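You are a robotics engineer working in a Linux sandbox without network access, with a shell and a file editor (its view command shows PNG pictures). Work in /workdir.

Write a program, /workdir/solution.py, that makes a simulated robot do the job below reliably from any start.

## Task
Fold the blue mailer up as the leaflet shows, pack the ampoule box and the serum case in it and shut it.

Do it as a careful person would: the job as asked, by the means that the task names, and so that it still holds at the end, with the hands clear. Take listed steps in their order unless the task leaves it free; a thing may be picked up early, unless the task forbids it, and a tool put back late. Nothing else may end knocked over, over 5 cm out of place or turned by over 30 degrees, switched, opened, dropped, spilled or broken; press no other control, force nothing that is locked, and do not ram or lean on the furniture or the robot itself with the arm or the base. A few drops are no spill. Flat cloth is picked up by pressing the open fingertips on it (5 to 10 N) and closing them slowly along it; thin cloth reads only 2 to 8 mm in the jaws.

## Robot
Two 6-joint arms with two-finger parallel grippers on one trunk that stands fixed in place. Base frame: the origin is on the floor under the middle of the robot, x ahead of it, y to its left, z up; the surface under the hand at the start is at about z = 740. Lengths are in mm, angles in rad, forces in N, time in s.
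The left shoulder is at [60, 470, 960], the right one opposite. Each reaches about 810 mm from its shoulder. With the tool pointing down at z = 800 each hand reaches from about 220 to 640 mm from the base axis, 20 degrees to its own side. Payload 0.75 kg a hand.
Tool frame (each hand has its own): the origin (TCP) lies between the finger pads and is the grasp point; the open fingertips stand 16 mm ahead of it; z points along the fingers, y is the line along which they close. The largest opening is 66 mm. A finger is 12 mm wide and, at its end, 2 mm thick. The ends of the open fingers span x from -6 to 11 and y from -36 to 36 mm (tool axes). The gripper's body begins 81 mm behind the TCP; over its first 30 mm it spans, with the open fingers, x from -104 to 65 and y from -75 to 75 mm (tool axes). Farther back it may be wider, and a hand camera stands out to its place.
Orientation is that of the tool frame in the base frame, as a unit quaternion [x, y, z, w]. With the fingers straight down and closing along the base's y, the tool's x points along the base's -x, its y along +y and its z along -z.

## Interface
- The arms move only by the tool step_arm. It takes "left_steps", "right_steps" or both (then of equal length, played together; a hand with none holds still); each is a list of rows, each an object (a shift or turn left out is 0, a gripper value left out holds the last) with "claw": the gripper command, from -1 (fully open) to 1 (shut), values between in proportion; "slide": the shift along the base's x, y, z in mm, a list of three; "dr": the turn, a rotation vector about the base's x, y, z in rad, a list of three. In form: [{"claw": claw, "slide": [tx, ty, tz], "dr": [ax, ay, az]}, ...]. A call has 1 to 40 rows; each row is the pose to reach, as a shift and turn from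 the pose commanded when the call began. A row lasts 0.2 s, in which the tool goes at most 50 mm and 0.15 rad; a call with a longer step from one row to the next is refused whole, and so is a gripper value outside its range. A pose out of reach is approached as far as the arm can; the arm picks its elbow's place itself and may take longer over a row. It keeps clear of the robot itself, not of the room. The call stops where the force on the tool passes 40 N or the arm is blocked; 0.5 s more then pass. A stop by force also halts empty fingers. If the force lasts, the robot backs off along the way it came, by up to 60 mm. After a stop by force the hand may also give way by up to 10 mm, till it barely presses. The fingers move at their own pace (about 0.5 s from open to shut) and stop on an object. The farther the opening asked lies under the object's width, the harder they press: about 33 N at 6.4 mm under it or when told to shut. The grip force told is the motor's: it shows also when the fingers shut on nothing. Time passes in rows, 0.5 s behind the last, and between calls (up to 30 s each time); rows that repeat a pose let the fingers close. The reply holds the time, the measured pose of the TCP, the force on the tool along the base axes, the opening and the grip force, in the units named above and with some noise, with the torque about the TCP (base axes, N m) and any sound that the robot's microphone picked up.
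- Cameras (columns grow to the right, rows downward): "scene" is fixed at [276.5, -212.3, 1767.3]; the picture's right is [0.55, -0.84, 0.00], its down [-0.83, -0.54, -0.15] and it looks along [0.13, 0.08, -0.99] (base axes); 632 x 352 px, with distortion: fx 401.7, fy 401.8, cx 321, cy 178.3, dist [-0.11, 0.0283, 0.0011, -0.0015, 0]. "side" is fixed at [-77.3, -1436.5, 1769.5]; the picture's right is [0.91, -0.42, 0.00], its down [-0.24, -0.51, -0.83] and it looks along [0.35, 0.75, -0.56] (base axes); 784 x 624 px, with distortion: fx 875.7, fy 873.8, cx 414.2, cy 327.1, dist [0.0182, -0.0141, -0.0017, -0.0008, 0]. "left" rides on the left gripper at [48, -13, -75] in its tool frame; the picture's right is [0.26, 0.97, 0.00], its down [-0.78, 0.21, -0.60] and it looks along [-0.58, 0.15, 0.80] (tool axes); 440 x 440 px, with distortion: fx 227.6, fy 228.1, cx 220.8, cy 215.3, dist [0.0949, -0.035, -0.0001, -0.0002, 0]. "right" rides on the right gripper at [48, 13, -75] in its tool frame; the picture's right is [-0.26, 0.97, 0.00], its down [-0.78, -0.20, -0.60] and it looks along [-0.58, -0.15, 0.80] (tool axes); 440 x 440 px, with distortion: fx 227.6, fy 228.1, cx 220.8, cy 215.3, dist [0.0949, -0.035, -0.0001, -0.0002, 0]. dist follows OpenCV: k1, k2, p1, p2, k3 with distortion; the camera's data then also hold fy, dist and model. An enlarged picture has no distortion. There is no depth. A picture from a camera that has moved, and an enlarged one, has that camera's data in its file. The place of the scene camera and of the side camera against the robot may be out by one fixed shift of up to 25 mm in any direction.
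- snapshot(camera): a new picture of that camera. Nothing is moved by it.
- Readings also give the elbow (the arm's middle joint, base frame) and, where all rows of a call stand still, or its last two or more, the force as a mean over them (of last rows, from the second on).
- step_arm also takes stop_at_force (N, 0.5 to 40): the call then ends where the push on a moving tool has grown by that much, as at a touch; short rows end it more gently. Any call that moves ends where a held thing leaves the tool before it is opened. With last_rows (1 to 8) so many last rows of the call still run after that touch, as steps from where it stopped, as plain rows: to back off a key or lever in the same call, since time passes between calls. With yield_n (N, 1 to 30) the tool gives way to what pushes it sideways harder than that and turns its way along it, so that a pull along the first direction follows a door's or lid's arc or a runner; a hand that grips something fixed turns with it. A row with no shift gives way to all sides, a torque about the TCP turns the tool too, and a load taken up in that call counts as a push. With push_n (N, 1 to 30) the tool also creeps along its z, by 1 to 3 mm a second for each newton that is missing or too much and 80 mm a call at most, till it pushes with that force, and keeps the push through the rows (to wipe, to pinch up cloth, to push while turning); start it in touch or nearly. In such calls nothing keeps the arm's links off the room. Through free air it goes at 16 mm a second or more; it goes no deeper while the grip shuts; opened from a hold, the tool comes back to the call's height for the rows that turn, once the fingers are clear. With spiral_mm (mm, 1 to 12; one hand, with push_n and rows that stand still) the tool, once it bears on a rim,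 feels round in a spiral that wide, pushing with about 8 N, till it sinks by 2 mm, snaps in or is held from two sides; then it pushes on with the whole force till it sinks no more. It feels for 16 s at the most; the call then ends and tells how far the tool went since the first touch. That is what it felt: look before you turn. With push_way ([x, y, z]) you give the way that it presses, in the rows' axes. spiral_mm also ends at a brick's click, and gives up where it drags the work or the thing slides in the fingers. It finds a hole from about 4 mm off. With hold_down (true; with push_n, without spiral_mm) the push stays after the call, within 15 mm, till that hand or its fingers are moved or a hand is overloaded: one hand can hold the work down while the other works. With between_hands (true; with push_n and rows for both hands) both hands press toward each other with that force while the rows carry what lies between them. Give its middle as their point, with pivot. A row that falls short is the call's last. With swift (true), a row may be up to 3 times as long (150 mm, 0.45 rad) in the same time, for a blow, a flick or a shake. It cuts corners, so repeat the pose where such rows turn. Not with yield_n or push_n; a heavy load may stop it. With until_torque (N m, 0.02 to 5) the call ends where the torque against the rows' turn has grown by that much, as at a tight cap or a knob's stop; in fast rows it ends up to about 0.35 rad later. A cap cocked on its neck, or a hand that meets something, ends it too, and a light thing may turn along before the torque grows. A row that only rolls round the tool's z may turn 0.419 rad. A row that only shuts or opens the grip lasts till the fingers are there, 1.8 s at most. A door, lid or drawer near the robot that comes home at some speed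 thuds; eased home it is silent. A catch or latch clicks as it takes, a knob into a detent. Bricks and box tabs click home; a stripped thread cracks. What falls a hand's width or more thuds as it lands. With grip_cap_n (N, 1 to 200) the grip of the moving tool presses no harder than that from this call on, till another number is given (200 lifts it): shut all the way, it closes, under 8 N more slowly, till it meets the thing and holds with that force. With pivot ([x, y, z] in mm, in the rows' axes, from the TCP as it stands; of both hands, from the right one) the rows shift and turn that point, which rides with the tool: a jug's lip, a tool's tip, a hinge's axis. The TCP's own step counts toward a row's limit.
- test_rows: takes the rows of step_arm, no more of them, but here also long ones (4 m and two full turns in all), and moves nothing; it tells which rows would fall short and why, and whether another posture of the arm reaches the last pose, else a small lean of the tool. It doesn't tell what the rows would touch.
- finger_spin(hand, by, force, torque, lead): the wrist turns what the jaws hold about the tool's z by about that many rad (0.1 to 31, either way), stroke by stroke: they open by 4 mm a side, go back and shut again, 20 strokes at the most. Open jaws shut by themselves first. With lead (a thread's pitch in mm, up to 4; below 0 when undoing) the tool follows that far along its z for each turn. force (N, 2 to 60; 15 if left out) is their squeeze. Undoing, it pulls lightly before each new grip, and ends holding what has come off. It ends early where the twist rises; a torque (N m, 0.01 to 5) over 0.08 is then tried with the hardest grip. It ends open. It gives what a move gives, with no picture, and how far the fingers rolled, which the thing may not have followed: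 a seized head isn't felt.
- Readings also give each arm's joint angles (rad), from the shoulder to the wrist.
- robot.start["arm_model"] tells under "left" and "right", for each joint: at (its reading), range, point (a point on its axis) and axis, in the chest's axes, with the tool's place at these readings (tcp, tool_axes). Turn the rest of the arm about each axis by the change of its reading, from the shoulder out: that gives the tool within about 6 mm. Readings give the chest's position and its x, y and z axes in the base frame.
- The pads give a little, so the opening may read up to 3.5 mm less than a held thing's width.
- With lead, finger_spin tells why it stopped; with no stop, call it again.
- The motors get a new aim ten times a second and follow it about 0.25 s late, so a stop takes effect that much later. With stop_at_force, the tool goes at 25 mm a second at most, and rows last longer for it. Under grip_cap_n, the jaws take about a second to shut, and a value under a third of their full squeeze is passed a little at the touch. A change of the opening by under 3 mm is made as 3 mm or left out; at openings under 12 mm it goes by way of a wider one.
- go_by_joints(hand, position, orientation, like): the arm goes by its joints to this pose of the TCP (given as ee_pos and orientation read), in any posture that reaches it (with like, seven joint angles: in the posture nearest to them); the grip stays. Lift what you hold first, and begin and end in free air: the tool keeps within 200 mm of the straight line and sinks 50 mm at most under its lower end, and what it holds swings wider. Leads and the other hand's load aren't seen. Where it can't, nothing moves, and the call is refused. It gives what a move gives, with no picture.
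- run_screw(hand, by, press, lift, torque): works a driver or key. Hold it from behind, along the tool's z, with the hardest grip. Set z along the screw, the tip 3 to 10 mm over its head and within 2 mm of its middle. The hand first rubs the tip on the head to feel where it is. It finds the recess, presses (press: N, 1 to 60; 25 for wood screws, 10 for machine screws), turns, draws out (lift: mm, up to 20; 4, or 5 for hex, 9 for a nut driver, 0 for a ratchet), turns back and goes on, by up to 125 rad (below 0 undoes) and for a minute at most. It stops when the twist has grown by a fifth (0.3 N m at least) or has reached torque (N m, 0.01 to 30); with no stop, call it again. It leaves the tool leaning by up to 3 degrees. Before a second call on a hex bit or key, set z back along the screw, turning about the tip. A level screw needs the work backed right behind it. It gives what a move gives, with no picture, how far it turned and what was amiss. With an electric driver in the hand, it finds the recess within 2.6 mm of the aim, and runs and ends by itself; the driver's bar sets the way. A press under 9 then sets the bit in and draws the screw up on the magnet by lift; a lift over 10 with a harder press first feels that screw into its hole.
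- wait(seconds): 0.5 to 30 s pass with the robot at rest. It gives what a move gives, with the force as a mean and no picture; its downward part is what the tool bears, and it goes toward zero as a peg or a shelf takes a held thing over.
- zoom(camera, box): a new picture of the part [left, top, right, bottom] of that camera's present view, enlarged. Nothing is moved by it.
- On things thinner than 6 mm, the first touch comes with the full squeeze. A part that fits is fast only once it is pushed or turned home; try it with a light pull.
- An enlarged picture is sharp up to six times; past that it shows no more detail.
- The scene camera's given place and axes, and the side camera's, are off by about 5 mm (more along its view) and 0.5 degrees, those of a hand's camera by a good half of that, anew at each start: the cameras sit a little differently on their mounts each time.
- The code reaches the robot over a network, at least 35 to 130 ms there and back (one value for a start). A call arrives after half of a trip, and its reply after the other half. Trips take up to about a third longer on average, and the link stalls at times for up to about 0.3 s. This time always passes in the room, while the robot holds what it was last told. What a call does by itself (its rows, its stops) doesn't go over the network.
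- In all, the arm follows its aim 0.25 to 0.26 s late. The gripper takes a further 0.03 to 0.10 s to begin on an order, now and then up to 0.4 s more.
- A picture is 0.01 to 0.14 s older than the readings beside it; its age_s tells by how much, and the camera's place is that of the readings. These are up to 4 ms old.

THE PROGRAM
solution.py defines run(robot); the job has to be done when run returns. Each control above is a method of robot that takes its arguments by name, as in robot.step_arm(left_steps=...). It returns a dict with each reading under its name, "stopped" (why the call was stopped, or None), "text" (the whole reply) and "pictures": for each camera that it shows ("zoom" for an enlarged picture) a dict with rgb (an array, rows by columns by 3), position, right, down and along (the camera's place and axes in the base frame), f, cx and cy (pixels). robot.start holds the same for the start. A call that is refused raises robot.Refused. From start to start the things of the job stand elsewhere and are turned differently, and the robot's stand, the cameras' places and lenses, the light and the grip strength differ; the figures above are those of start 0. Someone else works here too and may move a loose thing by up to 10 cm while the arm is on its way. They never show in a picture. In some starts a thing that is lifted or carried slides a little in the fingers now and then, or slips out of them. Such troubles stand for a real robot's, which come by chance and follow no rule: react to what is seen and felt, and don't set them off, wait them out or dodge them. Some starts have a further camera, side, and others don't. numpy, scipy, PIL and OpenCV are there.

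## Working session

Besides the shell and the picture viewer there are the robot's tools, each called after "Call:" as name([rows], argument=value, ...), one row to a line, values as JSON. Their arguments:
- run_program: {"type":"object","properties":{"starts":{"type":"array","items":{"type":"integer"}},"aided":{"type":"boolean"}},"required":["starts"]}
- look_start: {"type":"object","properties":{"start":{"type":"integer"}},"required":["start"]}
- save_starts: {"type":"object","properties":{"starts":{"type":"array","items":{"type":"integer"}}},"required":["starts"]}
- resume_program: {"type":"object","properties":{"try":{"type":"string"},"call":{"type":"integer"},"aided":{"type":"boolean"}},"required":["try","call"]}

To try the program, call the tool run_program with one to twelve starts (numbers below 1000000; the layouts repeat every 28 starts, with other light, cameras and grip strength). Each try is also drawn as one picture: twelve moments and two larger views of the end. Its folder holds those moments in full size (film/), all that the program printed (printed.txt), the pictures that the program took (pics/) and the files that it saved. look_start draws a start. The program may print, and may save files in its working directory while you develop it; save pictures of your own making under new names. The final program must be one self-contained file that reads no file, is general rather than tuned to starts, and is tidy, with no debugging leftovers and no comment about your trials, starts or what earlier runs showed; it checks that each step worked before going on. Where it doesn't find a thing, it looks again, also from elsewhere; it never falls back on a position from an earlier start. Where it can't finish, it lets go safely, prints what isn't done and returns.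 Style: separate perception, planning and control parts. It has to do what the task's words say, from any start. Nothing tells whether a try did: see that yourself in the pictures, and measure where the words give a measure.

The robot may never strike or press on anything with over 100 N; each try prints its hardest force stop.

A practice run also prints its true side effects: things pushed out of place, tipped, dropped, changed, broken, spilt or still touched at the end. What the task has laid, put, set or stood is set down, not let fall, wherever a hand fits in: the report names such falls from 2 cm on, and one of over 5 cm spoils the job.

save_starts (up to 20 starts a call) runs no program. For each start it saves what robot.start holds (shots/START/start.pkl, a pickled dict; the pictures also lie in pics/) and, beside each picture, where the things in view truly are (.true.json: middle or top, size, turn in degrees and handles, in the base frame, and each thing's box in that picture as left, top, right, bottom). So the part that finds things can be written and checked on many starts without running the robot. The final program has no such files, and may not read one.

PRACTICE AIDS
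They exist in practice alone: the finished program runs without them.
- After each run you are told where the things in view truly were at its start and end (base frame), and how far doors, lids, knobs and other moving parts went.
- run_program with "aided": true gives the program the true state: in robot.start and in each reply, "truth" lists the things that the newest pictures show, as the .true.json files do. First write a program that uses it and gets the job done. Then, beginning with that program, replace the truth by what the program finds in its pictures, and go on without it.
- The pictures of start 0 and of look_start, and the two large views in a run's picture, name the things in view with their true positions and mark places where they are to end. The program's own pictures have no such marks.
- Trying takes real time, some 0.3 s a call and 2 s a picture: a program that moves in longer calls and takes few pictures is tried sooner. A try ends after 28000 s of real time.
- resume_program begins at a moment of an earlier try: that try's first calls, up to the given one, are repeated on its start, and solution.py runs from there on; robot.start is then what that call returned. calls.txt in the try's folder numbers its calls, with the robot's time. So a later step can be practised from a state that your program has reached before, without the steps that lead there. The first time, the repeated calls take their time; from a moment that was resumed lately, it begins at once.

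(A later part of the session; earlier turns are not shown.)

```bash
cd /workdir/dev/v2; sed -n 1,290p d_plan.py
```

```text
# ====================================================================== planning

OPEN, SHUT = 66.0, 0.0
WALL_TOP = 65.0


class Unreachable(Exception):
    pass


def shell(near, far, pitch=11.0):
    """Points on the sides and ends of a tapered block between two rectangles (x0, x1, y0, y1, z)."""
    near, far, out = np.array(near, float), np.array(far, float), []
    layers = math.ceil(abs(near[4] - far[4]) / pitch) + 1
    for k, t in enumerate(np.linspace(0, 1, layers)):
        x0, x1, y0, y1, z = near + t * (far - near)
        xs, ys = (np.linspace(a, b, math.ceil(abs(b - a) / pitch) + 1) for a, b in ((x0, x1), (y0, y1)))
        out += [(x, y, z) for x in xs for y in ys if k in (0, layers - 1) or x in (x0, x1) or y in (y0, y1)]
    return np.array(out)


FINGER = np.vstack([shell((-3, 8, 0, 2, 16), (-23, 25, 5, 26, -32)), shell((-31, 31, 7, 26, -46), (-27, 27, 7, 26, -80), 16)])
PALM = np.vstack([shell((-25, 25, -75, 75, -81), (-25, 25, -75, 75, -111), 17), shell((-104, -25, -25, 25, -81), (-104, -25, -25, 25, -135), 17),
                  shell((25, 65, -25, 25, -72), (25, 65, -25, 25, -100), 17), shell((-35, 35, -35, 35, -111), (-35, 35, -35, 35, -220), 24)])


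def hull(T, opening):
    finger = FINGER + [0, opening / 2, 0]
    return apply(T, np.vstack([finger, finger * [1, -1, 1], PALM]))


def posture(hand, T):
    """The joint angles for a pose; the wrist is always bent the same way, so that it never passes through its straight line."""
    for q in ARMS[hand].solutions(T):
        if q[4] > 0 and ARMS[hand].margin(q) > 0.02:
            return q
    raise Unreachable('the %s hand cannot reach where it has to' % hand)


def off_fixtures(pts):
    """How far points are from the robot's stand, the leaflet, and the things at the table's left end."""
    x, y, z = (pts - UP * TABLE_Z).T
    return np.min([np.maximum(x - 183, z - 92), 640 + z / 4 - x, np.maximum(330 - y, z - 90)])


def ease(hand, poses):
    """How freely the arm takes the poses: 1 where it is clear of the fixtures, its full stretch, its limits and a straight wrist."""
    arm = ARMS[hand]
    try:
        path = [posture(hand, T) for T in poses]
    except Unreachable:
        return -9.0
    slack = [(arm.upper + arm.fore - np.linalg.norm(arm.links(q)[1] - arm.shoulder)) / 20 for q in path]
    return min(1.0, *slack, *(min(arm.margin(q) / 0.15, q[4] / 0.4) for q in path), *(off_fixtures(hull(T, OPEN)) / 15 for T in poses))


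def joint_line(a, b, step=0.07):
    n = max(1, math.ceil(np.max(np.abs(b - a) * [1, 1, 1, 0.6, 0.6, 0.55]) / step))
    return a + (b - a) * (np.arange(1, n + 1) / n)[:, None]


def bearing(azimuth):
    return np.array([math.cos(rad(azimuth)), math.sin(rad(azimuth)), 0.0])


def pointing(azimuth, tilt, roll, lean=0.0):
    """Tool rotation: the fingers tilt from straight down towards the azimuth and close across it (roll 0, 180) or along it (90)."""
    along = bearing(azimuth) * math.sin(rad(tilt)) - UP * math.cos(rad(tilt))
    return rot(EX, rad(lean)) @ rot(along, rad(roll)) @ axes(along, bearing(azimuth - 90))


def rest_pose(hand):
    return frame(pointing(0, 0, 180), [330, SIDE[hand] * 430, 1020])


def lookouts(hands):
    """Hands and poses from which to look over the table."""
    for x, y, roll in ((330, 430, 180), (400, 330, 90), (400, 330, 270), (300, 150, 180)):
        for hand in hands:
            yield hand, frame(pointing(0, 0, roll), [x, SIDE[hand] * y, 1020])


class Room:
    """What a hand keeps clear of on its way: the table with what stands on and round it, the mailer and the other hand."""
    MARGIN = 25.0

    def __init__(self, hand, mailer, other_hand, load):
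        self.hand, self.mailer, self.other_hand = hand, mailer, cKDTree(other_hand)
        self.load = np.zeros((0, 3)) if load is None else load.corners()

    def clearance(self, T, opening):
        pts = np.vstack([hull(T, opening), apply(T, self.load)])
        table, other = pts[:, 2].min() - TABLE_Z - 25, self.other_hand.query(pts, distance_upper_bound=80)[0].min() - 12
        return min(table, other, off_fixtures(pts), self.mailer.distance(pts).min() if self.mailer else np.inf)

    def shortfall(self, path, opening):
        """By how much a joint path comes too near to something; near its ends it may be as near as they are."""
        poses = [ARMS[self.hand].forward(q) for q in (*path[::2], path[-1])]
        have = np.array([self.clearance(T, opening) for T in poses])
        gone = np.cumsum([0] + [gap(A, B) @ np.array([1, 80]) for A, B in zip(poses, poses[1:])])
        need = np.minimum(self.MARGIN, np.minimum(have[0] + 0.1 * gone, have[-1] + 0.1 * (gone[-1] - gone)) - 3)
        return np.max(need - have)

    def route(self, start, goal, opening):
        """A joint path from one posture to another: straight if that is free, else by a wider way."""
        arm, best = ARMS[self.hand], None
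        for out, up in ((0, 0), (0, 50), (60, 30), (0, 120), (130, 40), (100, 120), (200, 100), (0, 200)):
            try:
                via = [posture(self.hand, shifted(arm.forward(q), [0, SIDE[self.hand] * out, up])) for q in (start, goal)]
            except Unreachable:
                continue
            stops = [start, *via, goal] if out or up else [start, goal]
            path = np.vstack([start] + [joint_line(a, b) for a, b in zip(stops, stops[1:])])
            found = self.shortfall(path, opening), path[1:]
            best = found if best is None or found[0] < best[0] else best
            if best[0] <= 0:
                break
        if best is None or best[0] > 18:
            raise Unreachable('the %s hand has no free way' % self.hand)
        return best[1]

    def vantages(self, focus):
        """Poses from which the hand's camera sees a point well, the best first."""
        for azimuth, tilt, distance in ((70, 23, 260), (115, 23, 260), (45, 15, 250), (90, 5, 250), (80, 15, 310), (60, 0, 290)):
            R = pointing(-SIDE[self.hand] * azimuth, tilt, 180)
            T = frame(R, focus - R @ (np.array([-0.42, 0.11 * SIDE[self.hand], 0.9]) * distance + [48, -13 * SIDE[self.hand], -75]))
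            if ease(self.hand, [T]) > 0.7 and self.clearance(T, OPEN) > self.MARGIN:
                yield T


def survey_postures(hand, mailer, count=8):
    """Postures, as unlike each other as may be, in which the hand's camera looks at the flat blank."""
    arm, found = ARMS[hand], []
    for X, Y, height in ((20, -20, 190), (20, 70, 190), (130, -20, 190), (130, 70, 190), (150, 20, 230), (190, -20, 200), (90, 150, 220), (200, 60, 250)):
        if height > 190 and len(found) >= 3 * count:
            break
        for azimuth, tilt, roll in itertools.product(range(0, 360, 60 if height == 190 else 30), (10, 40), range(0, 360, 45)):
            R = pointing(azimuth, tilt, roll)
            along = R @ [-0.58, 0.15 * SIDE[hand], 0.8]
            T = frame(R, apply(mailer.T, [-SIDE[hand] * X, Y, 0]) + along / min(along[2], -0.1) * height - R @ [48, -13 * SIDE[hand], -75])
            if along[2] < -0.78 and T[2, 3] > TABLE_Z + 90 and 290 < T[0, 3] < 500:
                found += [q for q in arm.solutions(T) if arm.margin(q) > 0.2 and q[4] > 0.45 and abs(q[3]) < 1.3 and abs(q[5]) < 2.4]
    if len(found) < count:
        raise Unreachable('the %s hand cannot look at the mailer' % hand)
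    found, chosen = np.array(found), [posture(hand, rest_pose(hand))]
    for _ in range(count):
        chosen.append(found[np.argmax(np.min([np.linalg.norm((found - q) * [2, 1, 1, 1.5, 1.5, 0.6], axis=1) for q in chosen], axis=0))])
    return sorted(chosen[1:], key=lambda q: q[5] * SIDE[hand])


class Stroke:
    """Poses for a hand to pass, with the opening of the fingers and the force that they are to exert (one, or one for each pose).

    With a pace, the poses are corners of a path that is taken in steps of that length. The last pose is held for dwell more rows.
    settle marks an end in free air, where the arm's sag can be measured; cap limits the grip.
    A plan is a list of strokes; the first one is reached by any free way."""

    def __init__(self, poses, opening=None, push=None, pace=None, dwell=0, settle=False, cap=200):
        self.poses = poses if isinstance(poses, list) else [poses]
        self.opening, self.push, self.pace, self.dwell, self.settle, self.cap = opening, push, pace, dwell, settle, cap


class Bench:
    """The mailer as one hand works on it: plans are written for the right side and mirrored for the left hand."""

    def __init__(self, hand, mailer):
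        self.hand, self.mailer, self.mirror = hand, mailer, np.diag([-SIDE[hand], 1, 1])

    def name(self, part):
        return part if part in PANELS else self.hand + ' ' + part

    def angle(self, part):
        return self.mailer.angles[self.name(part)]

    def upright(self):
        return min(self.angle('back'), self.angle('front'))

    def on(self, part, point, angles):
        """Where a point of the flat blank gets to when some creases have the given angles."""
        folded = self.mailer.placed(np.eye(4)).folded({self.name(crease): angle for crease, angle in angles.items()})
        return self.mirror @ apply(folded.frames()[self.name(part)], self.mirror @ point)

    def lift(self, part, X, Y):
        """How far a point of the flat blank has risen."""
        return self.on(part, [X, Y, 0], {})[2]

    def vec(self, v):
        return self.mailer.T[:3, :3] @ self.mirror @ np.asarray(v, float)

    def pose(self, R, tip, finger=0.0):
        """The tool's pose with a fingertip, which stands that far along the tool's y, at the given point."""
        flip = self.mirror[0, 0]
        R = self.mirror @ R @ np.diag([1, flip, 1])
        return self.mailer.T @ frame(R, self.mirror @ np.asarray(tip, float) - R @ [2.5, finger * flip, 16])


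# Where a hand holds the mailer down: the point, the ways in which the fingers may stand (azimuths, tilts, roll, lean), opening, force.
HOLDS = {'outer wall': ((135, -10, 3.5), ((150, 180, 210, 240), (5, 12, 20, 28, 36), 180, 0), SHUT, 12),
         'floor side': ((55, 0, 3.5), ((180, 165, 195), (20, 28, 12, 36), 180, 0), OPEN, 15),
         'lid': ((45, 190, 3.5), ((180, 165, 150), (20, 28, 36, 44), 180, 0), OPEN, 15),
         'floor front': ((60, -35, 3.5), ((155, 170, 140), (20, 28, 12), 180, 0), 50, 15),
         'floor back': ((25, 25, 3.5), ((180, 170), (44,), 180, 0), 30, 18),
         'inner wall': ((182, -10, 3.5), ((180, 165, 195), (32, 38, 26), 180, 0), 50, 15),
         'floor middle': ((30, -5, 3.5), ((180,), (0,), 90, 10), 44, 15),
         'floor end': ((45, -3, 3.5), ((180,), (4,), 0, 6), 36, 16),
         'wall top': ((87, -20, WALL_TOP + 1), ((170,), (30, 24), 180, 0), 36, 18),
         'wall top, aslant': ((91, -18, WALL_TOP), ((176,), (48,), 180, 0), 56, 17)}


def hold_pose(bench, hold, then=np.eye(4)):
    """The pose for a hold, and its ease there and after the move 'then'."""
    point, (azimuths, tilts, roll, lean), _, _ = HOLDS[hold]
    found = []
    for tilt, azimuth in itertools.product(tilts, azimuths):
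        R = pointing(azimuth, tilt, roll, lean)
        T = bench.pose(R, point + R[:, 0] * 5.5 * np.sign(R[2, 0]))
        found.append((T, ease(bench.hand, [T, then @ T, shifted(T, UP * 110 - T[:3, 2] * 40)])))
    return max(found, key=lambda pair: pair[1])


def plan_hold(T, hold):
    opening, force = HOLDS[hold][2:]
    return [Stroke(shifted(T, UP * 100 - T[:3, 2] * 40), opening), Stroke(shifted(T, UP * 12), pace=20, settle=True),
            Stroke([shifted(T, UP * 6), T, T, T, T], push=np.outer([0, 0, 0.3, 0.7, 1], -UP * force))]


def plan_release(T, opening=None):
    loosen = [] if opening is None else [Stroke(shifted(T, UP * 2), opening, pace=20, dwell=2)]
    return loosen + [Stroke([shifted(T, UP * 10), shifted(T, UP * 10 - T[:3, 2] * 110)], pace=20)]


def slide_moves(mailer, place):
    """Moves that take the mailer to a place, keeping it as far from the leaflet as its start and its goal allow."""
    def near_edge(T):
        return np.vstack(mailer.placed(T).outlines())[:, 0].min()

    way, first, last = line(mailer.T, place, 8, 0.04), near_edge(mailer.T), near_edge(place)
    shares = np.minimum(np.arange(1, len(way) + 1) / len(way) * (2 if last < first else 1), 1)
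    return [shifted(T, EX * (first + (last - first) * share - near_edge(T))) @ inv(mailer.T) for T, share in zip(way, shares)]


def plan_slide(mailer, place):
    """For each hand the hold and its pose, and the moves that slide the mailer to a place; a hand alone only shifts it."""
    def grips(moves):
        found = {}
        for hand in HANDS:
            bench = Bench(hand, mailer)
            if not 10 < bench.angle('outer') < 80:
                hold = 'outer wall' if bench.angle('outer') < 10 else 'wall top'
                T, freedom = hold_pose(bench, hold, moves[-1])
                found.update({hand: (hold, T)} if freedom > 0.2 else {})
        return found, moves

    both = grips(slide_moves(mailer, place))
    return both if len(both[0]) == 2 else grips(slide_moves(mailer, frame(mailer.T[:3, :3], (place[:3, 3] + mailer.T[:3, 3]) / 2)))


def plan_pry(bench, flap):
    """Breaks a flat flap's crease: one finger nicks the edge off the table, then gets under it and lifts it."""
    edge, azimuth, length, top, finger = {'inner': ((221.6, 0, 0), 180, 63, 48, 1), 'wing': ((134.8, 192, 0), 180, 53, 31, 1),
                                          'front': ((30, -121, 0), 90, 62, 39, -1)}[flap]
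    R, out = pointing(azimuth, 9, 90 * finger), -bearing(azimuth)

    def at(angle, off, up=0.0):
        arc = (out * math.cos(rad(angle)) + UP * math.sin(rad(angle))) * (length + off)
        return bench.pose(R, edge - out * length + arc + UP * (1.5 + up), 33 * finger)

    plan, inward = [Stroke(at(0, 15, 80), OPEN)], -bench.vec(out)
    for cap, angles in ((4, [2, 4]), (5, np.linspace(3, top, 9))):
        plan += [Stroke(at(0, 6, 10), pace=15, dwell=2, settle=True),
                 Stroke([at(0, 4, up) for up in (4, 0, -1.5, -1.5)], push=np.outer([0, 0, 1, 2], -UP)),
                 Stroke(at(0, 3, -1.5), 44, push=inward * 1.5 - UP * 3, dwell=4, cap=cap),
                 Stroke([at(angle, 2) for angle in angles], push=inward * 2.5, cap=cap),
                 Stroke(at(angles[-1], 10), OPEN, pace=3, dwell=2, cap=cap)]
    return plan + [Stroke(at(top, 15, 40), pace=30)]


def plan_back(bench, top):
    """Folds the back wall, with one finger under the lid's wing."""
    marks, turns = [0, 15, 80, 145], [pointing(180, 55, 90), pointing(180, 55, 90, 15), pointing(180, 45, 0), pointing(180, 45, 0, -5)]

    def at(angle):
        k = max(1, np.searchsorted(marks, angle))
        R = blend(frame(turns[k - 1]), frame(turns[k]), (angle - marks[k - 1]) / (marks[k] - marks[k - 1]))[:3, :3]
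        return bench.pose(R, bench.on('lid', [100, 192, -1], {'back': angle, 'lid': min(8, angle)}) + UP * max(0, 5 - 2 * angle), 33)

    def wedge(X, Z):
        return bench.pose(turns[0], [X, 192, Z], 33)
```

```bash
cd /workdir/dev/v2; sed -n 290,540p d_plan.py
```

```text
        return bench.pose(turns[0], [X, 192, Z], 33)

    first, last, aside = bench.angle('back') - 12, 0.58 * top - 26, bench.vec([90, 0, 30])
    if first < 8:
        first, plan = 1, [Stroke(wedge(165, 60), OPEN), Stroke(wedge(148, 11), pace=15, settle=True), Stroke([wedge(140, 4), wedge(100, 4)], pace=5)]
    else:
        plan = [Stroke(shifted(at(first), aside), OPEN), Stroke(at(first), pace=15)]
    angles = [angle for angle in (1, 2, 3, 4, 6, 8, 10, 12, *np.arange(15, top, 4), top) if angle >= first]
    return plan + [Stroke([at(angle) for angle in (*angles, *np.arange(top - 6, last, -6))] + [at(last)], pace=30), Stroke(shifted(at(last), aside), pace=30)]


def plan_front(bench):
    """Folds the front wall, with one finger behind it."""
    def at(tip):
        return bench.pose(pointing(90, 9, -90), tip, -33)

    def behind(angle, radius, off):
        return bench.on('front', [80, -59 - radius, 1.5 - off], {'front': angle})

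    low, over = np.arange(10, 60, 5), np.arange(110, 141, 5)
    return [Stroke(at([80, -135, 90]), OPEN), Stroke([at([80, -130, 30]), at([80, -128, 10])], pace=15, settle=True), Stroke(at([80, -123, 1]), pace=5),
            Stroke([at(behind(a, 62, 0) - UP * 9) for a in low], push=[bench.vec(EY) * np.interp(a, [35, 60], [3, 1]) for a in low]),
            Stroke([at(behind(a, 48, 2.5)) for a in (75, 90, 105)], pace=8),
            Stroke([at(behind(a, 48, 2.5)) for a in over], push=[bench.vec(behind(a, 48, -1) - behind(a, 48, 2)) for a in over]),
            Stroke([at(behind(a, 48, 2.5)) for a in range(130, 59, -10)] + [at([80, -95, 45]), at([80, -95, 120])], pace=15)]


def plan_ear(bench, wall):
    """Pokes an ear in from the side and on against its wall, with shut fingers."""
    way, azimuths = (1, [175, 175, 168]) if wall == 'back' else (-1, [178, 184, 195])

    def at(angle):
        point = [89.8 + np.interp(angle, [100, 150], [38, 32]), way * (59 + np.interp(angle, [-25, 0, 100], [46, 40, 30])), -2]
        R = pointing(np.interp(angle, [0, 90, 150], azimuths), np.interp(angle, [-12, 60, 130], [52, 57, 59]), 180)
        return bench.pose(R, bench.on(wall + ' ear', point, {wall + ' ear': angle}))

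    path = [at(angle) for angle in (min(-25, bench.angle(wall + ' ear') - 20), -10, *np.linspace(5, 152, 14))]
    return [Stroke(shifted(path[0], bench.vec([50, 0, 25])), SHUT), Stroke(path[0], pace=20, settle=True), Stroke(path, pace=30),
            Stroke(path[:7:-1] + [shifted(path[8], -path[8][:3, 2] * 80)], pace=30)]


def plan_cinch(bench):
    """Lays the fingers on the top edges of one side's ears and closes them: that stands both walls upright and holds the mailer."""
    def corner(wall, angle, ear):
        return bench.on(wall + ' ear', [134.8, 108.9 if wall == 'back' else -108.9, 1.5], {wall: angle, wall + ' ear': ear})

    def across(rear, fore):
        opening, y = min(OPEN, np.linalg.norm(rear - fore) - 5), unit(rear - fore)
        R = axes(np.cross(y, np.cross(pointing(180, 70.5, 0)[:, 2], y)), -y)
        return bench.pose(R, rear - R @ [14.4, -2.5, -25], -opening / 2), opening

    back, front, back_ear, front_ear = (bench.angle(part) for part in ('back', 'front', 'back ear', 'front ear'))
    fore = corner('front', front, front_ear)
    spanned = next((a for a in np.arange(back, 95) if np.linalg.norm(corner('back', a, back_ear) - fore) < 71), 95)

    def hooked(angle, lift, up=0.0):
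        rear, way = corner('back', angle, back_ear) + UP * up, fore - corner('back', spanned, back_ear)
        way[2] = fore[2] + lift + up - rear[2]
        return across(rear, rear + unit(way) * 71)[0]

    closing = [across(corner('back', a, b), corner('front', c, d))
               for a, b, c, d in dense([(spanned, back_ear, front, front_ear), (95, 100, 90, 100)], 8)[1:]]
    return [Stroke(shifted(hooked(back, 11, 45), bench.vec([30, 0, 0])), OPEN), Stroke(hooked(back, 11, 10), pace=15, settle=True),
            Stroke([hooked(back, 11, up) for up in (5, 0, 0, 0)], push=np.outer([0, 1, 3, 4], -UP)),
            Stroke([hooked(angle, 11) for angle in np.linspace(back, spanned, 8)], push=-UP * 4),
            Stroke([hooked(spanned, lift) for lift in (7, 3, 0, -1, -1)], push=np.outer([4, 4, 5, 6, 7], -UP)),
            Stroke([T for T, _ in closing], [opening for _, opening in closing], push=np.outer(np.linspace(8, 14, 8), -UP))]


def walls_ready(bench):
    """A side flap rolls only between walls that lean out a very little: else it lands on their ears, or on their top edges."""
    return 84.5 < bench.angle('front') < 89 and 85 < bench.angle('back') < 89.5


def plan_trim(bench, T, opening):
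    """Shifts the cinching fingers, and changes their opening where that helps, to set both walls as a side flap needs them."""
    back, front = 0.87 * (87.4 - bench.angle('back')), 0.87 * (86.8 - bench.angle('front'))
    closer = math.copysign(max(abs(back + front), 3.2), back + front) if abs(back + front) > 1.9 else 0
    return [Stroke(shifted(T, bench.vec(EY) * (front - back) / 2), opening - closer if closer else None, pace=1.5, dwell=2)]


def under_flap(bench, outer, inner, along, off):
    """A point behind a side flap's inner wall; inner is the sum of its two upper creases."""
    return bench.on('inner', [161.1 + along, 0, 1.5 - off], {'outer': outer, 'top': inner / 2, 'inner': inner / 2})


def plan_raise_side(bench):
    """Wedges a finger deep under a side flap and raises the outer wall; then the finger goes up the flap and bends it inward."""
    def at(X, Z, tilt=52):
        return bench.pose(pointing(178, tilt, 90, np.interp(Z, [15, 60], [0, 8])), [X, -15, Z], 33)

    low = np.clip(bench.lift('inner', 221.6, 0) / 2, 3.5, 7)
    raising = [at(93.2 + 86 * math.cos(angle), 1.5 + 86 * math.sin(angle)) for angle in np.radians(np.linspace(8, 95, 22))]
    keys = [(86, 87, 52), (79, 98, 52), (67, 97, 52), (55, 89, 52), (47, 78, 50), (44, 67, 48)][:6 if bench.upright() > 83 else 4]
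    bending = [at(*key) for key in dense(keys, 3)[1:]]
    return [Stroke(at(255, 70), OPEN), Stroke(at(236, low + 8), pace=15, settle=True), Stroke([at(228, low), at(205, low), at(181, 9)], pace=5),
            Stroke(raising + bending), Stroke([at(55, 92), at(85, 112), at(150, 120), at(220, 110)], pace=15)]


def plan_roll_side(bench):
    """Three plans: to roll a side flap over the ears and squeeze its two walls together; to press its tabs home; or else to back out."""
    def behind(outer, inner, opening=OPEN, off=2.5):
        overhang = 21 * math.tan(rad(max(0, 109 - outer - inner)))
        tip = under_flap(bench, outer, inner, np.interp(inner, [90, 140], [39, 45]), off + overhang)
        return bench.pose(pointing(180, np.interp(inner, [100, 140], [8, 0]), 90, 14), tip, -opening / 2)

    def astride(height, opening=9.0):
        return bench.pose(pointing(180, 0, 90, 14), [96, 0, height], max(opening, 9) / 2)

    first = np.array([bench.angle('outer'), bench.angle('top') + bench.angle('inner')])
    keys = [first + (np.array([90, max(95, first[1])]) - first) * share for share in (0, 0.25, 0.5, 0.75, 1)] + [(90, max(120, first[1])), (90, 140)]
    wide, narrow = [60, 52, 45, 40], [36, 32, 28, 24, 20, 16, 12, 8, 4, 0, 0, 0]
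    path, clear = [behind(*key) for key in dense(keys, 3)], shifted(behind(*first, off=25), UP * 25)
    rolling = [Stroke(shifted(path[0], bench.vec([70, -20, 40])), OPEN), Stroke([clear, behind(*first, off=12)], pace=15, settle=True), Stroke(path, pace=15),
               Stroke([behind(*keys[-1], opening) for opening in wide] + [astride(28, opening) for opening in narrow], wide + narrow, push=-UP * 2)]
    home = [*(Stroke(astride(height), push=-UP * force, dwell=2) for height, force in ((26, 8), (24, 14), (22, 20))),
            Stroke(astride(26), 30, pace=30, dwell=3), Stroke([astride(85), shifted(astride(100), bench.vec([130, -20, 15]))], pace=20)]
    return rolling, home, [Stroke(path[-1], OPEN, dwell=3), Stroke(path[::-1] + [shifted(clear, UP * 20), rolling[0].poses[0]], pace=25)]


def plan_seat(bench):
    """Presses a rolled wall's top strip down."""
    def at(X, Y, Z):
        return bench.pose(pointing(180, 0, 90, 14), [X, Y, Z])

    return [Stroke(at(200, -20, 110), SHUT), Stroke([at(87, 0, 100), at(87, 0, 75)], pace=20, settle=True),
            Stroke([at(87, 0, 70)] + [at(87, 0, WALL_TOP + 1)] * 5, push=np.outer([0, 0, 6, 14, 20, 20], -UP)),
            Stroke([at(87, 0, 70), at(87, 0, 100), at(200, -20, 110)], pace=25)]


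def plan_pinch_fold(at, first, top, away):
    """Pinches a flap and turns it about its crease; at(angle, off) is the pose for that, drawn off the flap by so much."""
    rest = first + 0.53 * (top - first)
    return [Stroke(shifted(at(first, 35), away), 36), Stroke(at(first, 35), pace=25, settle=True), Stroke(at(first, 0), pace=10),
            Stroke(at(first, 0), SHUT, dwell=3), Stroke([at(angle, 0) for angle in (*np.linspace(first, top, 17)[1:], *np.linspace(top, rest, 8))]),
            Stroke(at(rest, 0), 26, dwell=2), Stroke([at(rest, 32), shifted(at(rest, 32), away)], pace=20)]


def lid_lean(bench):
    return bench.angle('back') + bench.angle('lid') - 90


def plan_tuck(bench):
    def at(angle, off):
        return bench.pose(pointing(180, 88, 0, angle + lid_lean(bench)), bench.on('tuck', [58 + off, 264.9, 1.5], {'tuck': angle}))

    return plan_pinch_fold(at, bench.angle('tuck'), 112, bench.vec([75, 0, 0]))


def plan_bend_wing(bench, top):
    def at(angle, off):
        return bench.pose(pointing(180 - angle, 10, 180, lid_lean(bench)), bench.on('wing', [121.6, 203 + off, 1.5], {'wing': angle}))

    return plan_pinch_fold(at, bench.angle('wing'), top, bench.vec([80, 0, 0]))


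def plan_wing(bench, dwell):
    """Sweeps a wing in and squeezes it flat against the lid, so that it springs back to a right angle."""
    R = pointing(180, 72, 180)

    def at(angle, opening=OPEN):
        point = [81.6 + np.interp(angle, [60, 120], [42, 36]), np.interp(angle, [60, 120], [181, 188]), -2]
        return bench.pose(R, bench.on('wing', point, {'wing': angle}), opening / 2)

    first, aside = bench.angle('wing') - 50, bench.vec([85, 0, 20])
    squeeze = [(135, 54), (138, 42), (145, 30), (155, 21), (165, 14), (170, 10)]
    leave = [(160, 30), (140, 50), (120, OPEN), (100, OPEN), (85, OPEN), (70, OPEN)]
    return [Stroke(shifted(at(first), aside), OPEN), Stroke(at(first), pace=20, settle=True),
            Stroke([at(angle) for angle in np.linspace(first + 10, 135, 15)]),
            Stroke([at(*key) for key in squeeze + squeeze[-1:]], [opening for _, opening in squeeze] + [SHUT], dwell=dwell),
            Stroke([at(*key) for key in leave], [opening for _, opening in leave]), Stroke(shifted(at(70), aside), pace=25)]


def plan_shut(bench):
    """Two plans: one finger pushes the lid while the other keeps the tuck bent, until that is inside; then the lid is pushed home."""
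    def turn(lid):
        return pointing(180, 12, 0, np.interp(lid, [0, 50], [0, 18]))

    def on_lid(lid, Y):
        return bench.on('lid', [20, Y, -1.5], {'lid': lid})

    def span(lid, tuck):
        """The point on the tuck, and the opening and the place on the lid for the other finger."""
        point = bench.on('tuck', [20, 266.9, -1.5], {'lid': lid, 'tuck': tuck})
        ways = np.column_stack([turn(lid)[:, 1], on_lid(lid, 120) - on_lid(lid, 121)])
        opening, along = np.linalg.solve(ways[1:], (on_lid(lid, 120) - point)[1:])
        return point, np.clip(opening, 20, OPEN), 120 + along

    def forked(lid, tuck, opening=None):
        point, needed, _ = span(lid, tuck)
        return bench.pose(turn(lid), point, -(opening or needed) / 2)

    lid, tuck = bench.angle('lid'), bench.angle('tuck')
    keys = [(lid + 3, 100)] + [key for key in ((lid + 12, 108), (35, 110), (45, 114)) if lid + 11 < key[0] < 50]
    keys = dense(keys + [(max(53, lid + 5), 122), (max(58, lid + 6), 122), (63, 122), (68, 114)], 4)
    _, opening, Y = span(*keys[-1])

    def pushing(lid, opening=OPEN):
        return bench.pose(turn(lid), on_lid(lid, Y), opening / 2)

    first, widen = forked(lid, tuck, 56), np.linspace(opening, OPEN, 3)
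    guide = [Stroke(shifted(first, bench.vec([60, 15, 50])), 56), Stroke(shifted(first, UP * 30), pace=20, settle=True),
             Stroke([forked(lid, angle, 56) for angle in np.linspace(tuck, 95, 5)]),
             Stroke([forked(*key) for key in keys], [span(*key)[1] for key in keys])]
    home = [Stroke([pushing(68, opening) for opening in widen], widen), Stroke([pushing(angle) for angle in np.linspace(70, 90, 8)]),
            Stroke(pushing(90), push=-UP * 8, dwell=3), Stroke([pushing(88), pushing(60)], pace=5), Stroke(shifted(pushing(60), UP * 50), pace=20)]
    return guide, home


def plan_press_lid(bench):
    def at(Z):
        return bench.pose(pointing(180, 0, 90, 10), [0, -42, Z])

    return [Stroke(at(140), 50), Stroke(at(105), pace=20, settle=True), Stroke(at(68), pace=6),
            Stroke([at(66), at(64), at(64), at(64)], push=np.outer([2, 5, 10, 10], -UP)), Stroke([at(66), at(120)], pace=6)]


def grasp_pose(block, way):
    """Fingers across a block's width; way tells which of its ends the hand faces, and how far the hand leans along it."""
    R = rot(UP, rad(heading(block.T) + way[0])) @ pointing(180, 0, 90, way[1])
    return frame(R, block.T[:3, 3] - R @ [2.5, 0, 16] - UP * 4)


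def easiest_way(hand, block):
    def merit(way):
        T = grasp_pose(block, way)
        return ease(hand, [T, shifted(T, UP * 100)]) + 0.05 * T[0, 0] + 0.02 * way[1]

    return max(itertools.product((90, -90), (14, 5, -4)), key=merit)


def in_the_way(block):
    """Whether a block lies where the flat blank and the hands beside it have to go."""
    x, y, _ = block.corners().T
    return bool(np.any((y > -365) & (y < np.interp(x, [440, 500], [290, 175]))))


def leaves_room(block):
    """Whether a block, given in the mailer's frame, lies flat in the box and clear of the lid's flaps."""
    X, Y, Z = block.corners().T
    return np.abs(X).max() < 76 and Y.min() > -53 and Y.max() < 60 and Z.max() < 25 and np.ptp(X) < 66


def plan_shove(bench, start, end):
    """Pushes what lies in the box away from the hand's side, with the back of the shut fingers."""
    def at(X, Z):
        return bench.pose(pointing(180, 8, 90, 14), [X, 4, Z])

    return [Stroke(at(190, 110), SHUT), Stroke([at(start + 15, 100), at(start + 15, 30)], pace=20, settle=True),
            Stroke([at(start + 12, 11), at(end + 5.5, 11), at(start + 15, 14)], pace=5), Stroke([at(start + 15, 100), at(190, 110)], pace=25)]
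```

```bash
cd /workdir/dev/v2; cat e_control.py z_dev.py mk.py lg.sh last.sh show.py
```

```text
# ====================================================================== control

class Setback(Exception):
    """Something went wrong that a new attempt may put right."""


class Rig:
    """Both arms and the cameras. Poses and joint angles are true ones: the errors that the pictures have shown are allowed for.

    aim holds the joint readings wanted, and cmd the pose commanded, which leads the aim by the joints' sag and friction."""
    FRICTION = np.array([2.5, 18.0, 9.0, 4.0, 4.0, 4.0]) / 1000
    SAG = np.array([0.0, -22.0, -3.0, 0.0, 0.0, 0.0]) / 1000
    STIFFNESS = np.array([130.0, 250.0, 300.0, 50.0, 80.0, 10.0])

    def __init__(self, robot, sight):
        self.robot, self.sight, self.now = robot, sight, robot.start
        self.cmd = {h: self.read_pose(h) for h in HANDS}
        self.aim = {h: self.read_joints(h) for h in HANDS}
        self.bias = {h: self.SAG.copy() for h in HANDS}
        self.way = {h: np.zeros(6) for h in HANDS}
        self.cap = {h: 200 for h in HANDS}
        self.load = {h: None for h in HANDS}
        self.scene = self.snapshot('scene')

    def read_pose(self, hand):
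        return frame(Rot.from_quat(self.now[hand + '_orientation']).as_matrix(), self.now[hand + '_ee_pos'])

    def read_joints(self, hand):
        return np.delete(np.array(self.now[hand + '_joint angles']), 2)

    def opening(self, hand):
        return self.now[hand + '_opening']

    def pose(self, hand):
        return ARMS[hand].forward(self.read_joints(hand) + self.sight.offset[hand])

    def joints(self, hand):
        return self.aim[hand] + self.sight.offset[hand]

    def target(self, hand):
        return ARMS[hand].forward(self.joints(hand))

    def room(self, hand):
        other = OTHER[hand]
        return Room(hand, self.sight.mailer, hull(self.pose(other), self.opening(other)), self.load[hand])

    def rows(self, hand, path, opening=None):
        """For each posture: the readings aimed at, the way in which each joint drags, the pose to command and the opening."""
        out, last, way = [], self.aim[hand], self.way[hand]
        for q, width in zip(path - self.sight.offset[hand], np.broadcast_to(opening, len(path))):
            way, last = np.clip(way + (q - last) / 0.002, -1, 1), q
            out.append((q, way, ARMS[hand].forward(q + self.bias[hand] + way * self.FRICTION), width))
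        return out

    def stroke_rows(self, hand, stroke):
        poses = polyline(self.target(hand), stroke.poses, stroke.pace) if stroke.pace else stroke.poses
        path = np.array([posture(hand, T) for T in poses])
        if stroke.push is not None:
            path += [ARMS[hand].torques(q, force) / self.STIFFNESS for q, force in zip(path, np.broadcast_to(stroke.push, (len(path), 3)))]
        rows = self.rows(hand, path, stroke.opening)
        return rows + rows[-1:] * stroke.dwell

    def step(self, hand, T, opening):
        row = {'slide': (T[:3, 3] - self.cmd[hand][:3, 3]).tolist(), 'dr': rotvec(T[:3, :3] @ self.cmd[hand][:3, :3].T).tolist()}
        return row if opening is None else {**row, 'claw': float(np.clip(1 - opening / 33, -1, 1))}

    def play(self, rows, cap=200):
        """Plays rows of equal number for one hand or both, in as many calls as that takes."""
        rows = {hand: list(part) for hand, part in rows.items()}
        while any(rows.values()):
            last, steps, taken = dict(self.cmd), {hand: [] for hand in rows}, 0
            for together in zip(*rows.values()):
                parts = max(len(line(last[hand], row[2], 49.0, 0.148)) for hand, row in zip(rows, together))
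                if taken and any(len(part) + parts > 40 for part in steps.values()):
                    break
                for hand, (_, _, T, opening) in zip(rows, together):
                    steps[hand] += [self.step(hand, blend(last[hand], T, (k + 1) / parts), opening) for k in range(parts)]
                    last[hand] = T
                taken += 1
            options = {'grip_cap_n': cap} if any(self.cap[hand] != cap for hand in rows) else {}
            self.now = self.robot.step_arm(**{hand + '_steps': part for hand, part in steps.items()}, **options)
            for hand, part in rows.items():
                self.aim[hand], self.way[hand], self.cmd[hand], _ = part[taken - 1]
                self.cap[hand] = cap
            if self.now['stopped']:
                taken = self.after_stop(rows, taken)
            rows = {hand: part[taken:] for hand, part in rows.items()}

    def after_stop(self, rows, taken):
        """The number of rows done, where the stop was only for a flap that got away from the fingers."""
        for hand in rows:
            self.aim[hand], self.cmd[hand] = self.read_joints(hand), self.read_pose(hand)
        if 'left the tool' not in self.now['stopped'] or any(self.load[hand] is not None for hand in rows):
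            raise Setback(self.now['stopped'])
        return max(1, int(np.argmin([np.linalg.norm(row[0] - self.aim[hand]) for row in rows[hand][:taken]])))

    def settle(self, hand, gain):
        """In free air, takes what is left of the joints' error into their bias."""
        self.bias[hand] = np.clip(self.bias[hand] + gain * (self.aim[hand] - self.read_joints(hand)), -0.06, 0.06)

    def perform(self, hand, strokes):
        for stroke in strokes:
            self.play({hand: self.stroke_rows(hand, stroke)}, stroke.cap)
            if stroke.settle:
                self.settle(hand, 0.7)

    def swing(self, hand, path, opening=None):
        self.play({hand: self.rows(hand, path, opening)})
        self.settle(hand, 0.4)

    def travel(self, hand, T, opening=None):
        """Goes to a pose by a free way."""
        if gap(self.target(hand), T) @ np.array([1, 100]) > 1:
            self.swing(hand, self.room(hand).route(self.joints(hand), posture(hand, T), max(self.opening(hand), opening or 0)), opening)

    def approach(self, hand, plan):
        """Makes sure that a plan is within reach, and goes to its start."""
        for stroke in plan:
            for T in stroke.poses:
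                posture(hand, T)
        self.travel(hand, plan[0].poses[0], plan[0].opening)

    def anchor(self, hand):
        """Goes to the rest pose by the joints, after which the commanded pose is known exactly."""
        q = posture(hand, rest_pose(hand)) - self.sight.offset[hand]
        T = ARMS[hand].forward(q)
        self.now = self.robot.go_by_joints(hand=hand, position=T[:3, 3].tolist(), orientation=Rot.from_matrix(T[:3, :3]).as_quat().tolist(),
                                           like=np.insert(q, 2, 0.0).tolist())
        self.cmd[hand], self.aim[hand] = T, q

    def wait(self, seconds):
        self.now = self.robot.wait(seconds=seconds)

    def snapshot(self, name):
        return Camera(self.robot.snapshot(camera=name)['pictures'][name])

    def view(self, name):
        return View(name, self.snapshot(name), self.sight.grey[name], self.read_joints(name) if name in HANDS else None)

    def overview(self, pts, margin=25):
        """The scene camera's picture, enlarged round the points."""
        pts = np.vstack([pts + corner * 2 * margin for corner in Block.CORNERS])
        box = self.scene.box_round(pts, self.scene.T @ nudge(self.sight.mount['scene']))
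        return View('scene', Camera(self.robot.zoom(camera='scene', box=box)['pictures']['zoom']), self.sight.grey['scene'])


# ---------------------------------------------------------------- development only
import pickle, sys, traceback, time
np.set_printoptions(precision=1, suppress=True, linewidth=200)
TRUTH, MARKS, LOOKS, FRESH = {}, {}, [], {}
def short(n): return ''.join(w[0] for w in n.split()).upper() if ' ' in n else n
def mine(n): return n.replace('blue mailer ', '').replace(' wall top', ' top').replace(' wall', '').replace('lid wing', 'wing').replace(' flap', '')
class Spy:
    def __init__(self, robot):
        self._r = robot; self.start = robot.start; self.Refused = robot.Refused; self.n = RESUME['n'] if RESUME else 0; self.t = 0
    def __getattr__(self, name):
        def call(**k):
            self.n += 1
            if self.t > PEEK.get('until', 2300): raise KeyboardInterrupt
            r = getattr(self._r, name)(**k); self.t = r.get('time', self.t)
            for t in r.get('truth', []): TRUTH[mine(t['name'])] = FRESH[mine(t['name'])] = t
            if r.get('stopped'): print('   STOPPED call', self.n, r['stopped'][:110], r['left_wrist_force'], r['right_wrist_force'], [f.name for f in traceback.extract_stack()[-7:-3]])
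            for l in r.get('text', '').split('\n'):
                if l.startswith('heard'): print('   call', self.n, l[:80])
            return r
        return call
def told(job, names=()):
    m = job.sight.mailer; t = FRESH.get('blue mailer'); s = 'at %.0f %.0f %.0f' % (*m.T[:2, 3], heading(m.T))
    if t: s += ' err %.1f %.1f %.1f' % (*(m.T[:2, 3] - t['centre'][:2]), heading(m.T) - t['yaw']) + (' TILT %d' % t['tilt'] if t['tilt'] else '')
    tr = {n: t['now'] for n, t in FRESH.items() if 'now' in t}; A = dict(m.angles)
    for h in HANDS:
        A[h + ' inner'] += A.pop(h + ' top')
        if h + ' inner' in tr: tr[h + ' inner'] += TRUTH.get(h + ' top', {}).get('now', 0)
    names = list(names) + [n.replace('outer', 'inner') for n in names if 'outer' in n]
    for n in A:
        if n in names or (n in tr and abs(tr[n] - A[n]) > 5): s += ' %s%s=%.0f/%s' % ('' if n in names else '*', short(n), A[n], '%.0f' % tr[n] if n in tr else '?')
    return s
_follow = Sight.follow
def follow(self, views, guess, doubts, whole):
    t0 = time.process_time(); fit = _follow(self, views, guess, doubts, whole); self.last = (fit, len(views), time.process_time() - t0)
    LOOKS.append(dict(n=SPY.n, views=[(v.name, cv2.imencode('.png', v.cam.rgb)[1], v.cam.T, v.cam.K, v.cam.dist, v.joints) for v in views], guess=(guess.T, guess.angles), doubts=[list(w[0])[0] for w in doubts],
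                      truth=dict(FRESH), old=dict(TRUTH), sight=(self.grey, self.offset, self.mount), fit=(fit.mailer.T, fit.mailer.angles)))
    return fit
Sight.follow = follow
_look = Job.look
def look(self, hand, parts=(), *a, **k):
    FRESH.clear()
    try: _look(self, hand, parts, *a, **k)
    finally:
        names = [self.bench(hand).name(p) for p in parts]; fit, n, cpu = self.sight.last
        print(' %d look %s v%d sh %.2f%s' % (SPY.n, hand[0], n, fit.share(), ''.join(' %.2f~%.1f' % (fit.share(carried_by([k])), fit.error[k]) for k in names)), told(self, names))
Job.look = look
def wrap_log(cls, name, text):
    f = getattr(cls, name)
    def g(self, *a, **k):
        print(' %d' % SPY.n, text(self, *a)); return f(self, *a, **k)
    setattr(cls, name, g)
wrap_log(Job, 'work', lambda s, h, p, o, *a: '> %s %s %s' % (h, p.__name__[5:], a or ''))
wrap_log(Job, 'trim', lambda s, h: '> %s trims from opening %.1f' % (h, s.rig.opening(h)))
wrap_log(Job, 'roll', lambda s, h: '> %s rolls' % h)
wrap_log(Job, 'press', lambda s, h, hold, T: '> %s holds %s' % (h, hold))
wrap_log(Job, 'withdraw', lambda s: 'WITHDRAW ' + getattr(s, 'trouble', '')[:90])
_check = Job.check_grip
def check_grip(self, hand):
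    FRESH.clear(); load = self.rig.load[hand]; T = self.rig.pose(hand); views = [self.rig.overview(T[None, :3, 3], 80), self.rig.view(hand)]
    t = min((TRUTH[n] for n in GOODS if n in TRUTH), key=lambda t: np.linalg.norm(T[:3, 3] - t['centre']))
    print(' %d grip %.1f' % (SPY.n, self.rig.opening(hand)), 'held', load.T[:3, 3], 'true', apply(inv(T), t['centre']), t['tilt'])
    LOOKS.append(dict(n=SPY.n, views=[(v.name, cv2.imencode('.png', v.cam.rgb)[1], v.cam.T, v.cam.K, v.cam.dist, v.joints) for v in views], guess=(self.sight.mailer.T, self.sight.mailer.angles),
                      held=(hand, T, load.T, load.size, t), sight=(self.sight.grey, self.sight.offset, self.sight.mount)))
    _check(self, hand)
Job.check_grip = check_grip
_block = Sight.block
def block(self, views, name, near, *a):
    b = _block(self, views, name, near, *a); t = TRUTH.get(name)
    LOOKS.append(dict(n=SPY.n, views=[(v.name, cv2.imencode('.png', v.cam.rgb)[1], v.cam.T, v.cam.K, v.cam.dist, v.joints) for v in views], guess=(self.mailer.T, self.mailer.angles), block=(name, near), old=dict(TRUTH), sight=(self.grey, self.offset, self.mount)))
    print(' %d  %s' % (SPY.n, name), None if b is None else '%s %.0f' % (b.T[:3, 3], heading(b.T)), t and ('true', t['centre'], t['yaw'], t['tilt']))
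    return b
Sight.block = block
def mark(job, index):
    rig, S = job.rig, job.sight; rig.wait(0.5)
    MARKS[index] = dict(n=SPY.n, index=index, state=pickle.dumps(({k: v for k, v in rig.__dict__.items() if k in ('cmd', 'aim', 'bias', 'way', 'cap')}, (S.grey, S.offset, S.mount), S.mailer and (S.mailer.T, S.mailer.angles),
                                                                  {k: v for k, v in job.__dict__.items() if k not in ('rig', 'sight')})))
    pickle.dump(MARKS, open('marks.pkl', 'wb'))
_stages = Job.stages
def stages(job):
    first = 0
    if RESUME:
        r, (job.sight.grey, job.sight.offset, job.sight.mount), m, j = pickle.loads(RESUME['state']); job.rig.__dict__.update(r); job.__dict__.update(j); job.sight.mailer = Mailer(*m); first = RESUME['index']
    def wrapped(i, name, f):
        def g():
            if i > first: mark(job, i)
            print('== %d %s (call %d, t %.0f)' % (i, name, SPY.n, SPY.t)); sys.stdout.flush()
            try: f()
            except (Failed, Setback, Unreachable): raise
            except Exception: traceback.print_exc(file=sys.stdout); raise
        return name, g
    return [wrapped(i, n, f) for i, (n, f) in enumerate(_stages(job)) if first <= i <= LAST]
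Job.stages = stages
FILM = []
def film(rgb, tag):
    im = cv2.resize(np.ascontiguousarray(rgb[:, :, ::-1]), (int(300 * rgb.shape[1] / rgb.shape[0]), 300), interpolation=cv2.INTER_AREA)
    x = max(0, (im.shape[1] - 380) // 2); im = np.ascontiguousarray(im[:, x:x + 380]); im = np.pad(im, ((0, 0), (0, 380 - im.shape[1]), (0, 0)))
    cv2.putText(im, tag, (5, 20), 0, 0.6, (0, 255, 255), 2); FILM.append(im); ims = FILM[-16:]; ims = ims + [0 * im] * (-len(ims) % 4)
    cv2.imwrite('sheet.png', np.vstack([np.hstack(ims[i:i + 4]) for i in range(0, len(ims), 4)]))
def peek(rig, hand, tag, cam='side', w=130):
    M = rig.sight.mailer.T; FRESH.clear()
    try: c = rig.snapshot(cam)
    except Exception: cam = 'scene'; c = rig.snapshot(cam)
    p = rig.pose(hand)[:3, 3]; z = rig.robot.zoom(camera=cam, box=c.box_round(np.array([p + c.T[:3, 0] * w * a * 1.25 + c.T[:3, 1] * w * b for a in (-1, 1) for b in (-1, 1)]), c.T))
    film(z['pictures']['zoom']['rgb'], tag); rig.robot.snapshot(camera=hand); rig.robot.snapshot(camera='scene'); t = FRESH.get('blue mailer')
    print('   peek', tag, 'tcp', apply(inv(M), p), 'off', M[:3, :3].T @ (p - rig.target(hand)[:3, 3]), 'F', M[:3, :3].T @ rig.now[hand + '_wrist_force'], 'op', rig.opening(hand), t and (t['centre'], t['yaw'], t['tilt']),
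          ' '.join('%s=%d' % (short(n), t['now']) for n, t in sorted(FRESH.items()) if 'now' in t and any(k in n for k in PEEK['parts'])))
_perform = Rig.perform
def perform(self, hand, strokes):
    for s in strokes:
        if not hasattr(s, 'peek'): _perform(self, hand, [s]); continue
        rows = self.stroke_rows(hand, s)
        for i in range(0, len(rows), PEEK['every']):
            try: self.play({hand: rows[i:i + PEEK['every']]}, s.cap)
            finally: peek(self, hand, '%s %d' % (s.peek, i), PEEK.get('cam', 'side'), PEEK.get('w', 130))
        if s.settle: self.settle(hand, 0.7)
Rig.perform = perform
def peeking(name, which):
    f = globals()[name]
    def g(*a):
        plan = f(*a); flat = plan if isinstance(plan, list) else plan[0] + plan[1]
        for i in which: flat[i].peek = i
        return plan
    g.__name__ = name; globals()[name] = g
for _n, _w in PEEK.get('plans', {}).items(): peeking(_n, _w)
if PEEK.get('once'):
    def _att(self, count):
        self.trouble = 'once'; yield from range(min(count, PEEK['once'])); raise Failed('once')
    Job.attempts = _att
_run = run
def run(robot):
    global SPY
    SPY = Spy(robot); f = open('log.txt', 'w'); old = sys.stdout; sys.stdout = f
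    try: _run(SPY)
    except KeyboardInterrupt: print('OUT OF TIME')
    except Exception: traceback.print_exc(file=f)
    finally:
        print('end call', SPY.n, 't %.0f cpu %.0f' % (SPY.t, time.process_time())); sys.stdout = old; f.close(); pickle.dump(LOOKS, open('looks.pkl', 'wb'))
        print(''.join(open('log.txt').readlines()[-4:])[-300:])
#!/usr/bin/env python3
"""mk.py final | mk.py [last stage] [run stage] : assemble solution.py"""
import os,sys,pickle,glob,py_compile
D='/workdir/dev/v2/'
src=''.join(open(D+f).read() for f in ('a_math.py','b_model.py','c_see.py','d_plan.py','e_control.py','f_job.py'))
if sys.argv[1:2]!=['final']:
    res=None
    if len(sys.argv)>2:
        d=glob.glob('/workdir/runs/%03d_*'%int(sys.argv[2]))[0]; res=pickle.load(open(d+'/marks.pkl','rb'))[int(sys.argv[3])]
        print('try',d.split('/')[-1],'call',res['n'])
    src+='\nimport pickle\nRESUME = pickle.loads(%r)\nLAST = %d\n'%(pickle.dumps(res),int(sys.argv[1]) if len(sys.argv)>1 else 99)+'PEEK = %s\n'%os.environ.get('PEEK','{}')+open(D+'z_dev.py').read()
open('/workdir/solution.py','w').write(src); py_compile.compile('/workdir/solution.py',doraise=True); print('ok')
#!/bin/bash
# lg.sh run start first_stage [last_stage]
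f=$(ls -d /workdir/runs/0*$1_start$2)/log.txt; a=$3; b=$(( ${4:-$3} + 1 ))
sed "s/np.float64//g" $f | awk -v a=$a -v b=$b '/^== /{s=$2} s>=a && s<b' | cut -c1-${W:-200}
#!/bin/bash
# last.sh [n-th newest] [tail lines]
cd /workdir; d=$(ls -d runs/* | tail -${1:-1} | head -1); echo $d; sed "s/np.float64//g" $d/log.txt | cut -c1-230 | tail -${2:-200}; [ -f $d/sheet.png ] && cp $d/sheet.png tmp/a.png; true
"""show.py run call [call..] : the logged views of the looks nearest to those calls, with the fitted model's borders"""
import pickle,glob,sys
exec(''.join(open('/workdir/dev/v2/'+f).read() for f in ('a_math.py','b_model.py','c_see.py')))
def load(run): return pickle.load(open(glob.glob("/workdir/runs/%03d_start%s"%(int(run.split(":")[0]),(run+":*").split(":")[1]))[0]+'/looks.pkl','rb'))
def rebuild(L):
    S=Sight(); S.grey,S.offset,S.mount=L['sight']; S.mailer=Mailer(*L['guess']); V=[]
    for name,png,T,K,dist,j in L['views']:
        c=Camera.__new__(Camera); c.rgb,c.T,c.K,c.dist=cv2.imdecode(png,1),T,K,dist; c.size=np.array(c.rgb.shape[1::-1]); V.append(View(name,c,S.grey[name],j))
    return S,V
if __name__=='__main__':
    LL=load(sys.argv[1]); ims=[]
    for n in map(int,sys.argv[2:]):
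        L=min(LL[::-1],key=lambda L:abs(L['n']-n)); S,V=rebuild(L)
        for v in V:
            im=np.ascontiguousarray(v.rgb.clip(0,255).astype(np.uint8)[:,:,::-1]); k=440/im.shape[0]; im=cv2.resize(im,None,fx=k,fy=k,interpolation=cv2.INTER_AREA)
            if 'fit' in L:
                for p in v.borders(Mailer(*L['fit']),S.eye(v))[2][::2]: cv2.circle(im,tuple(int(x) for x in np.round(p*k)),1,(0,0,255),-1)
            x=max(0,(im.shape[1]-480)//2); im=im[:,x:x+480]; im=np.pad(im,((0,0),(0,480-im.shape[1]),(0,0))); cv2.putText(im,str(L['n']),(5,20),0,.6,(0,255,255),2); ims.append(im)
    W=3 if len(ims)>4 else 2; ims+=[0*ims[0]]*(-len(ims)%W)
    cv2.imwrite('/workdir/tmp/a.png',np.vstack([np.hstack(ims[i:i+W]) for i in range(0,len(ims),W)]))
```

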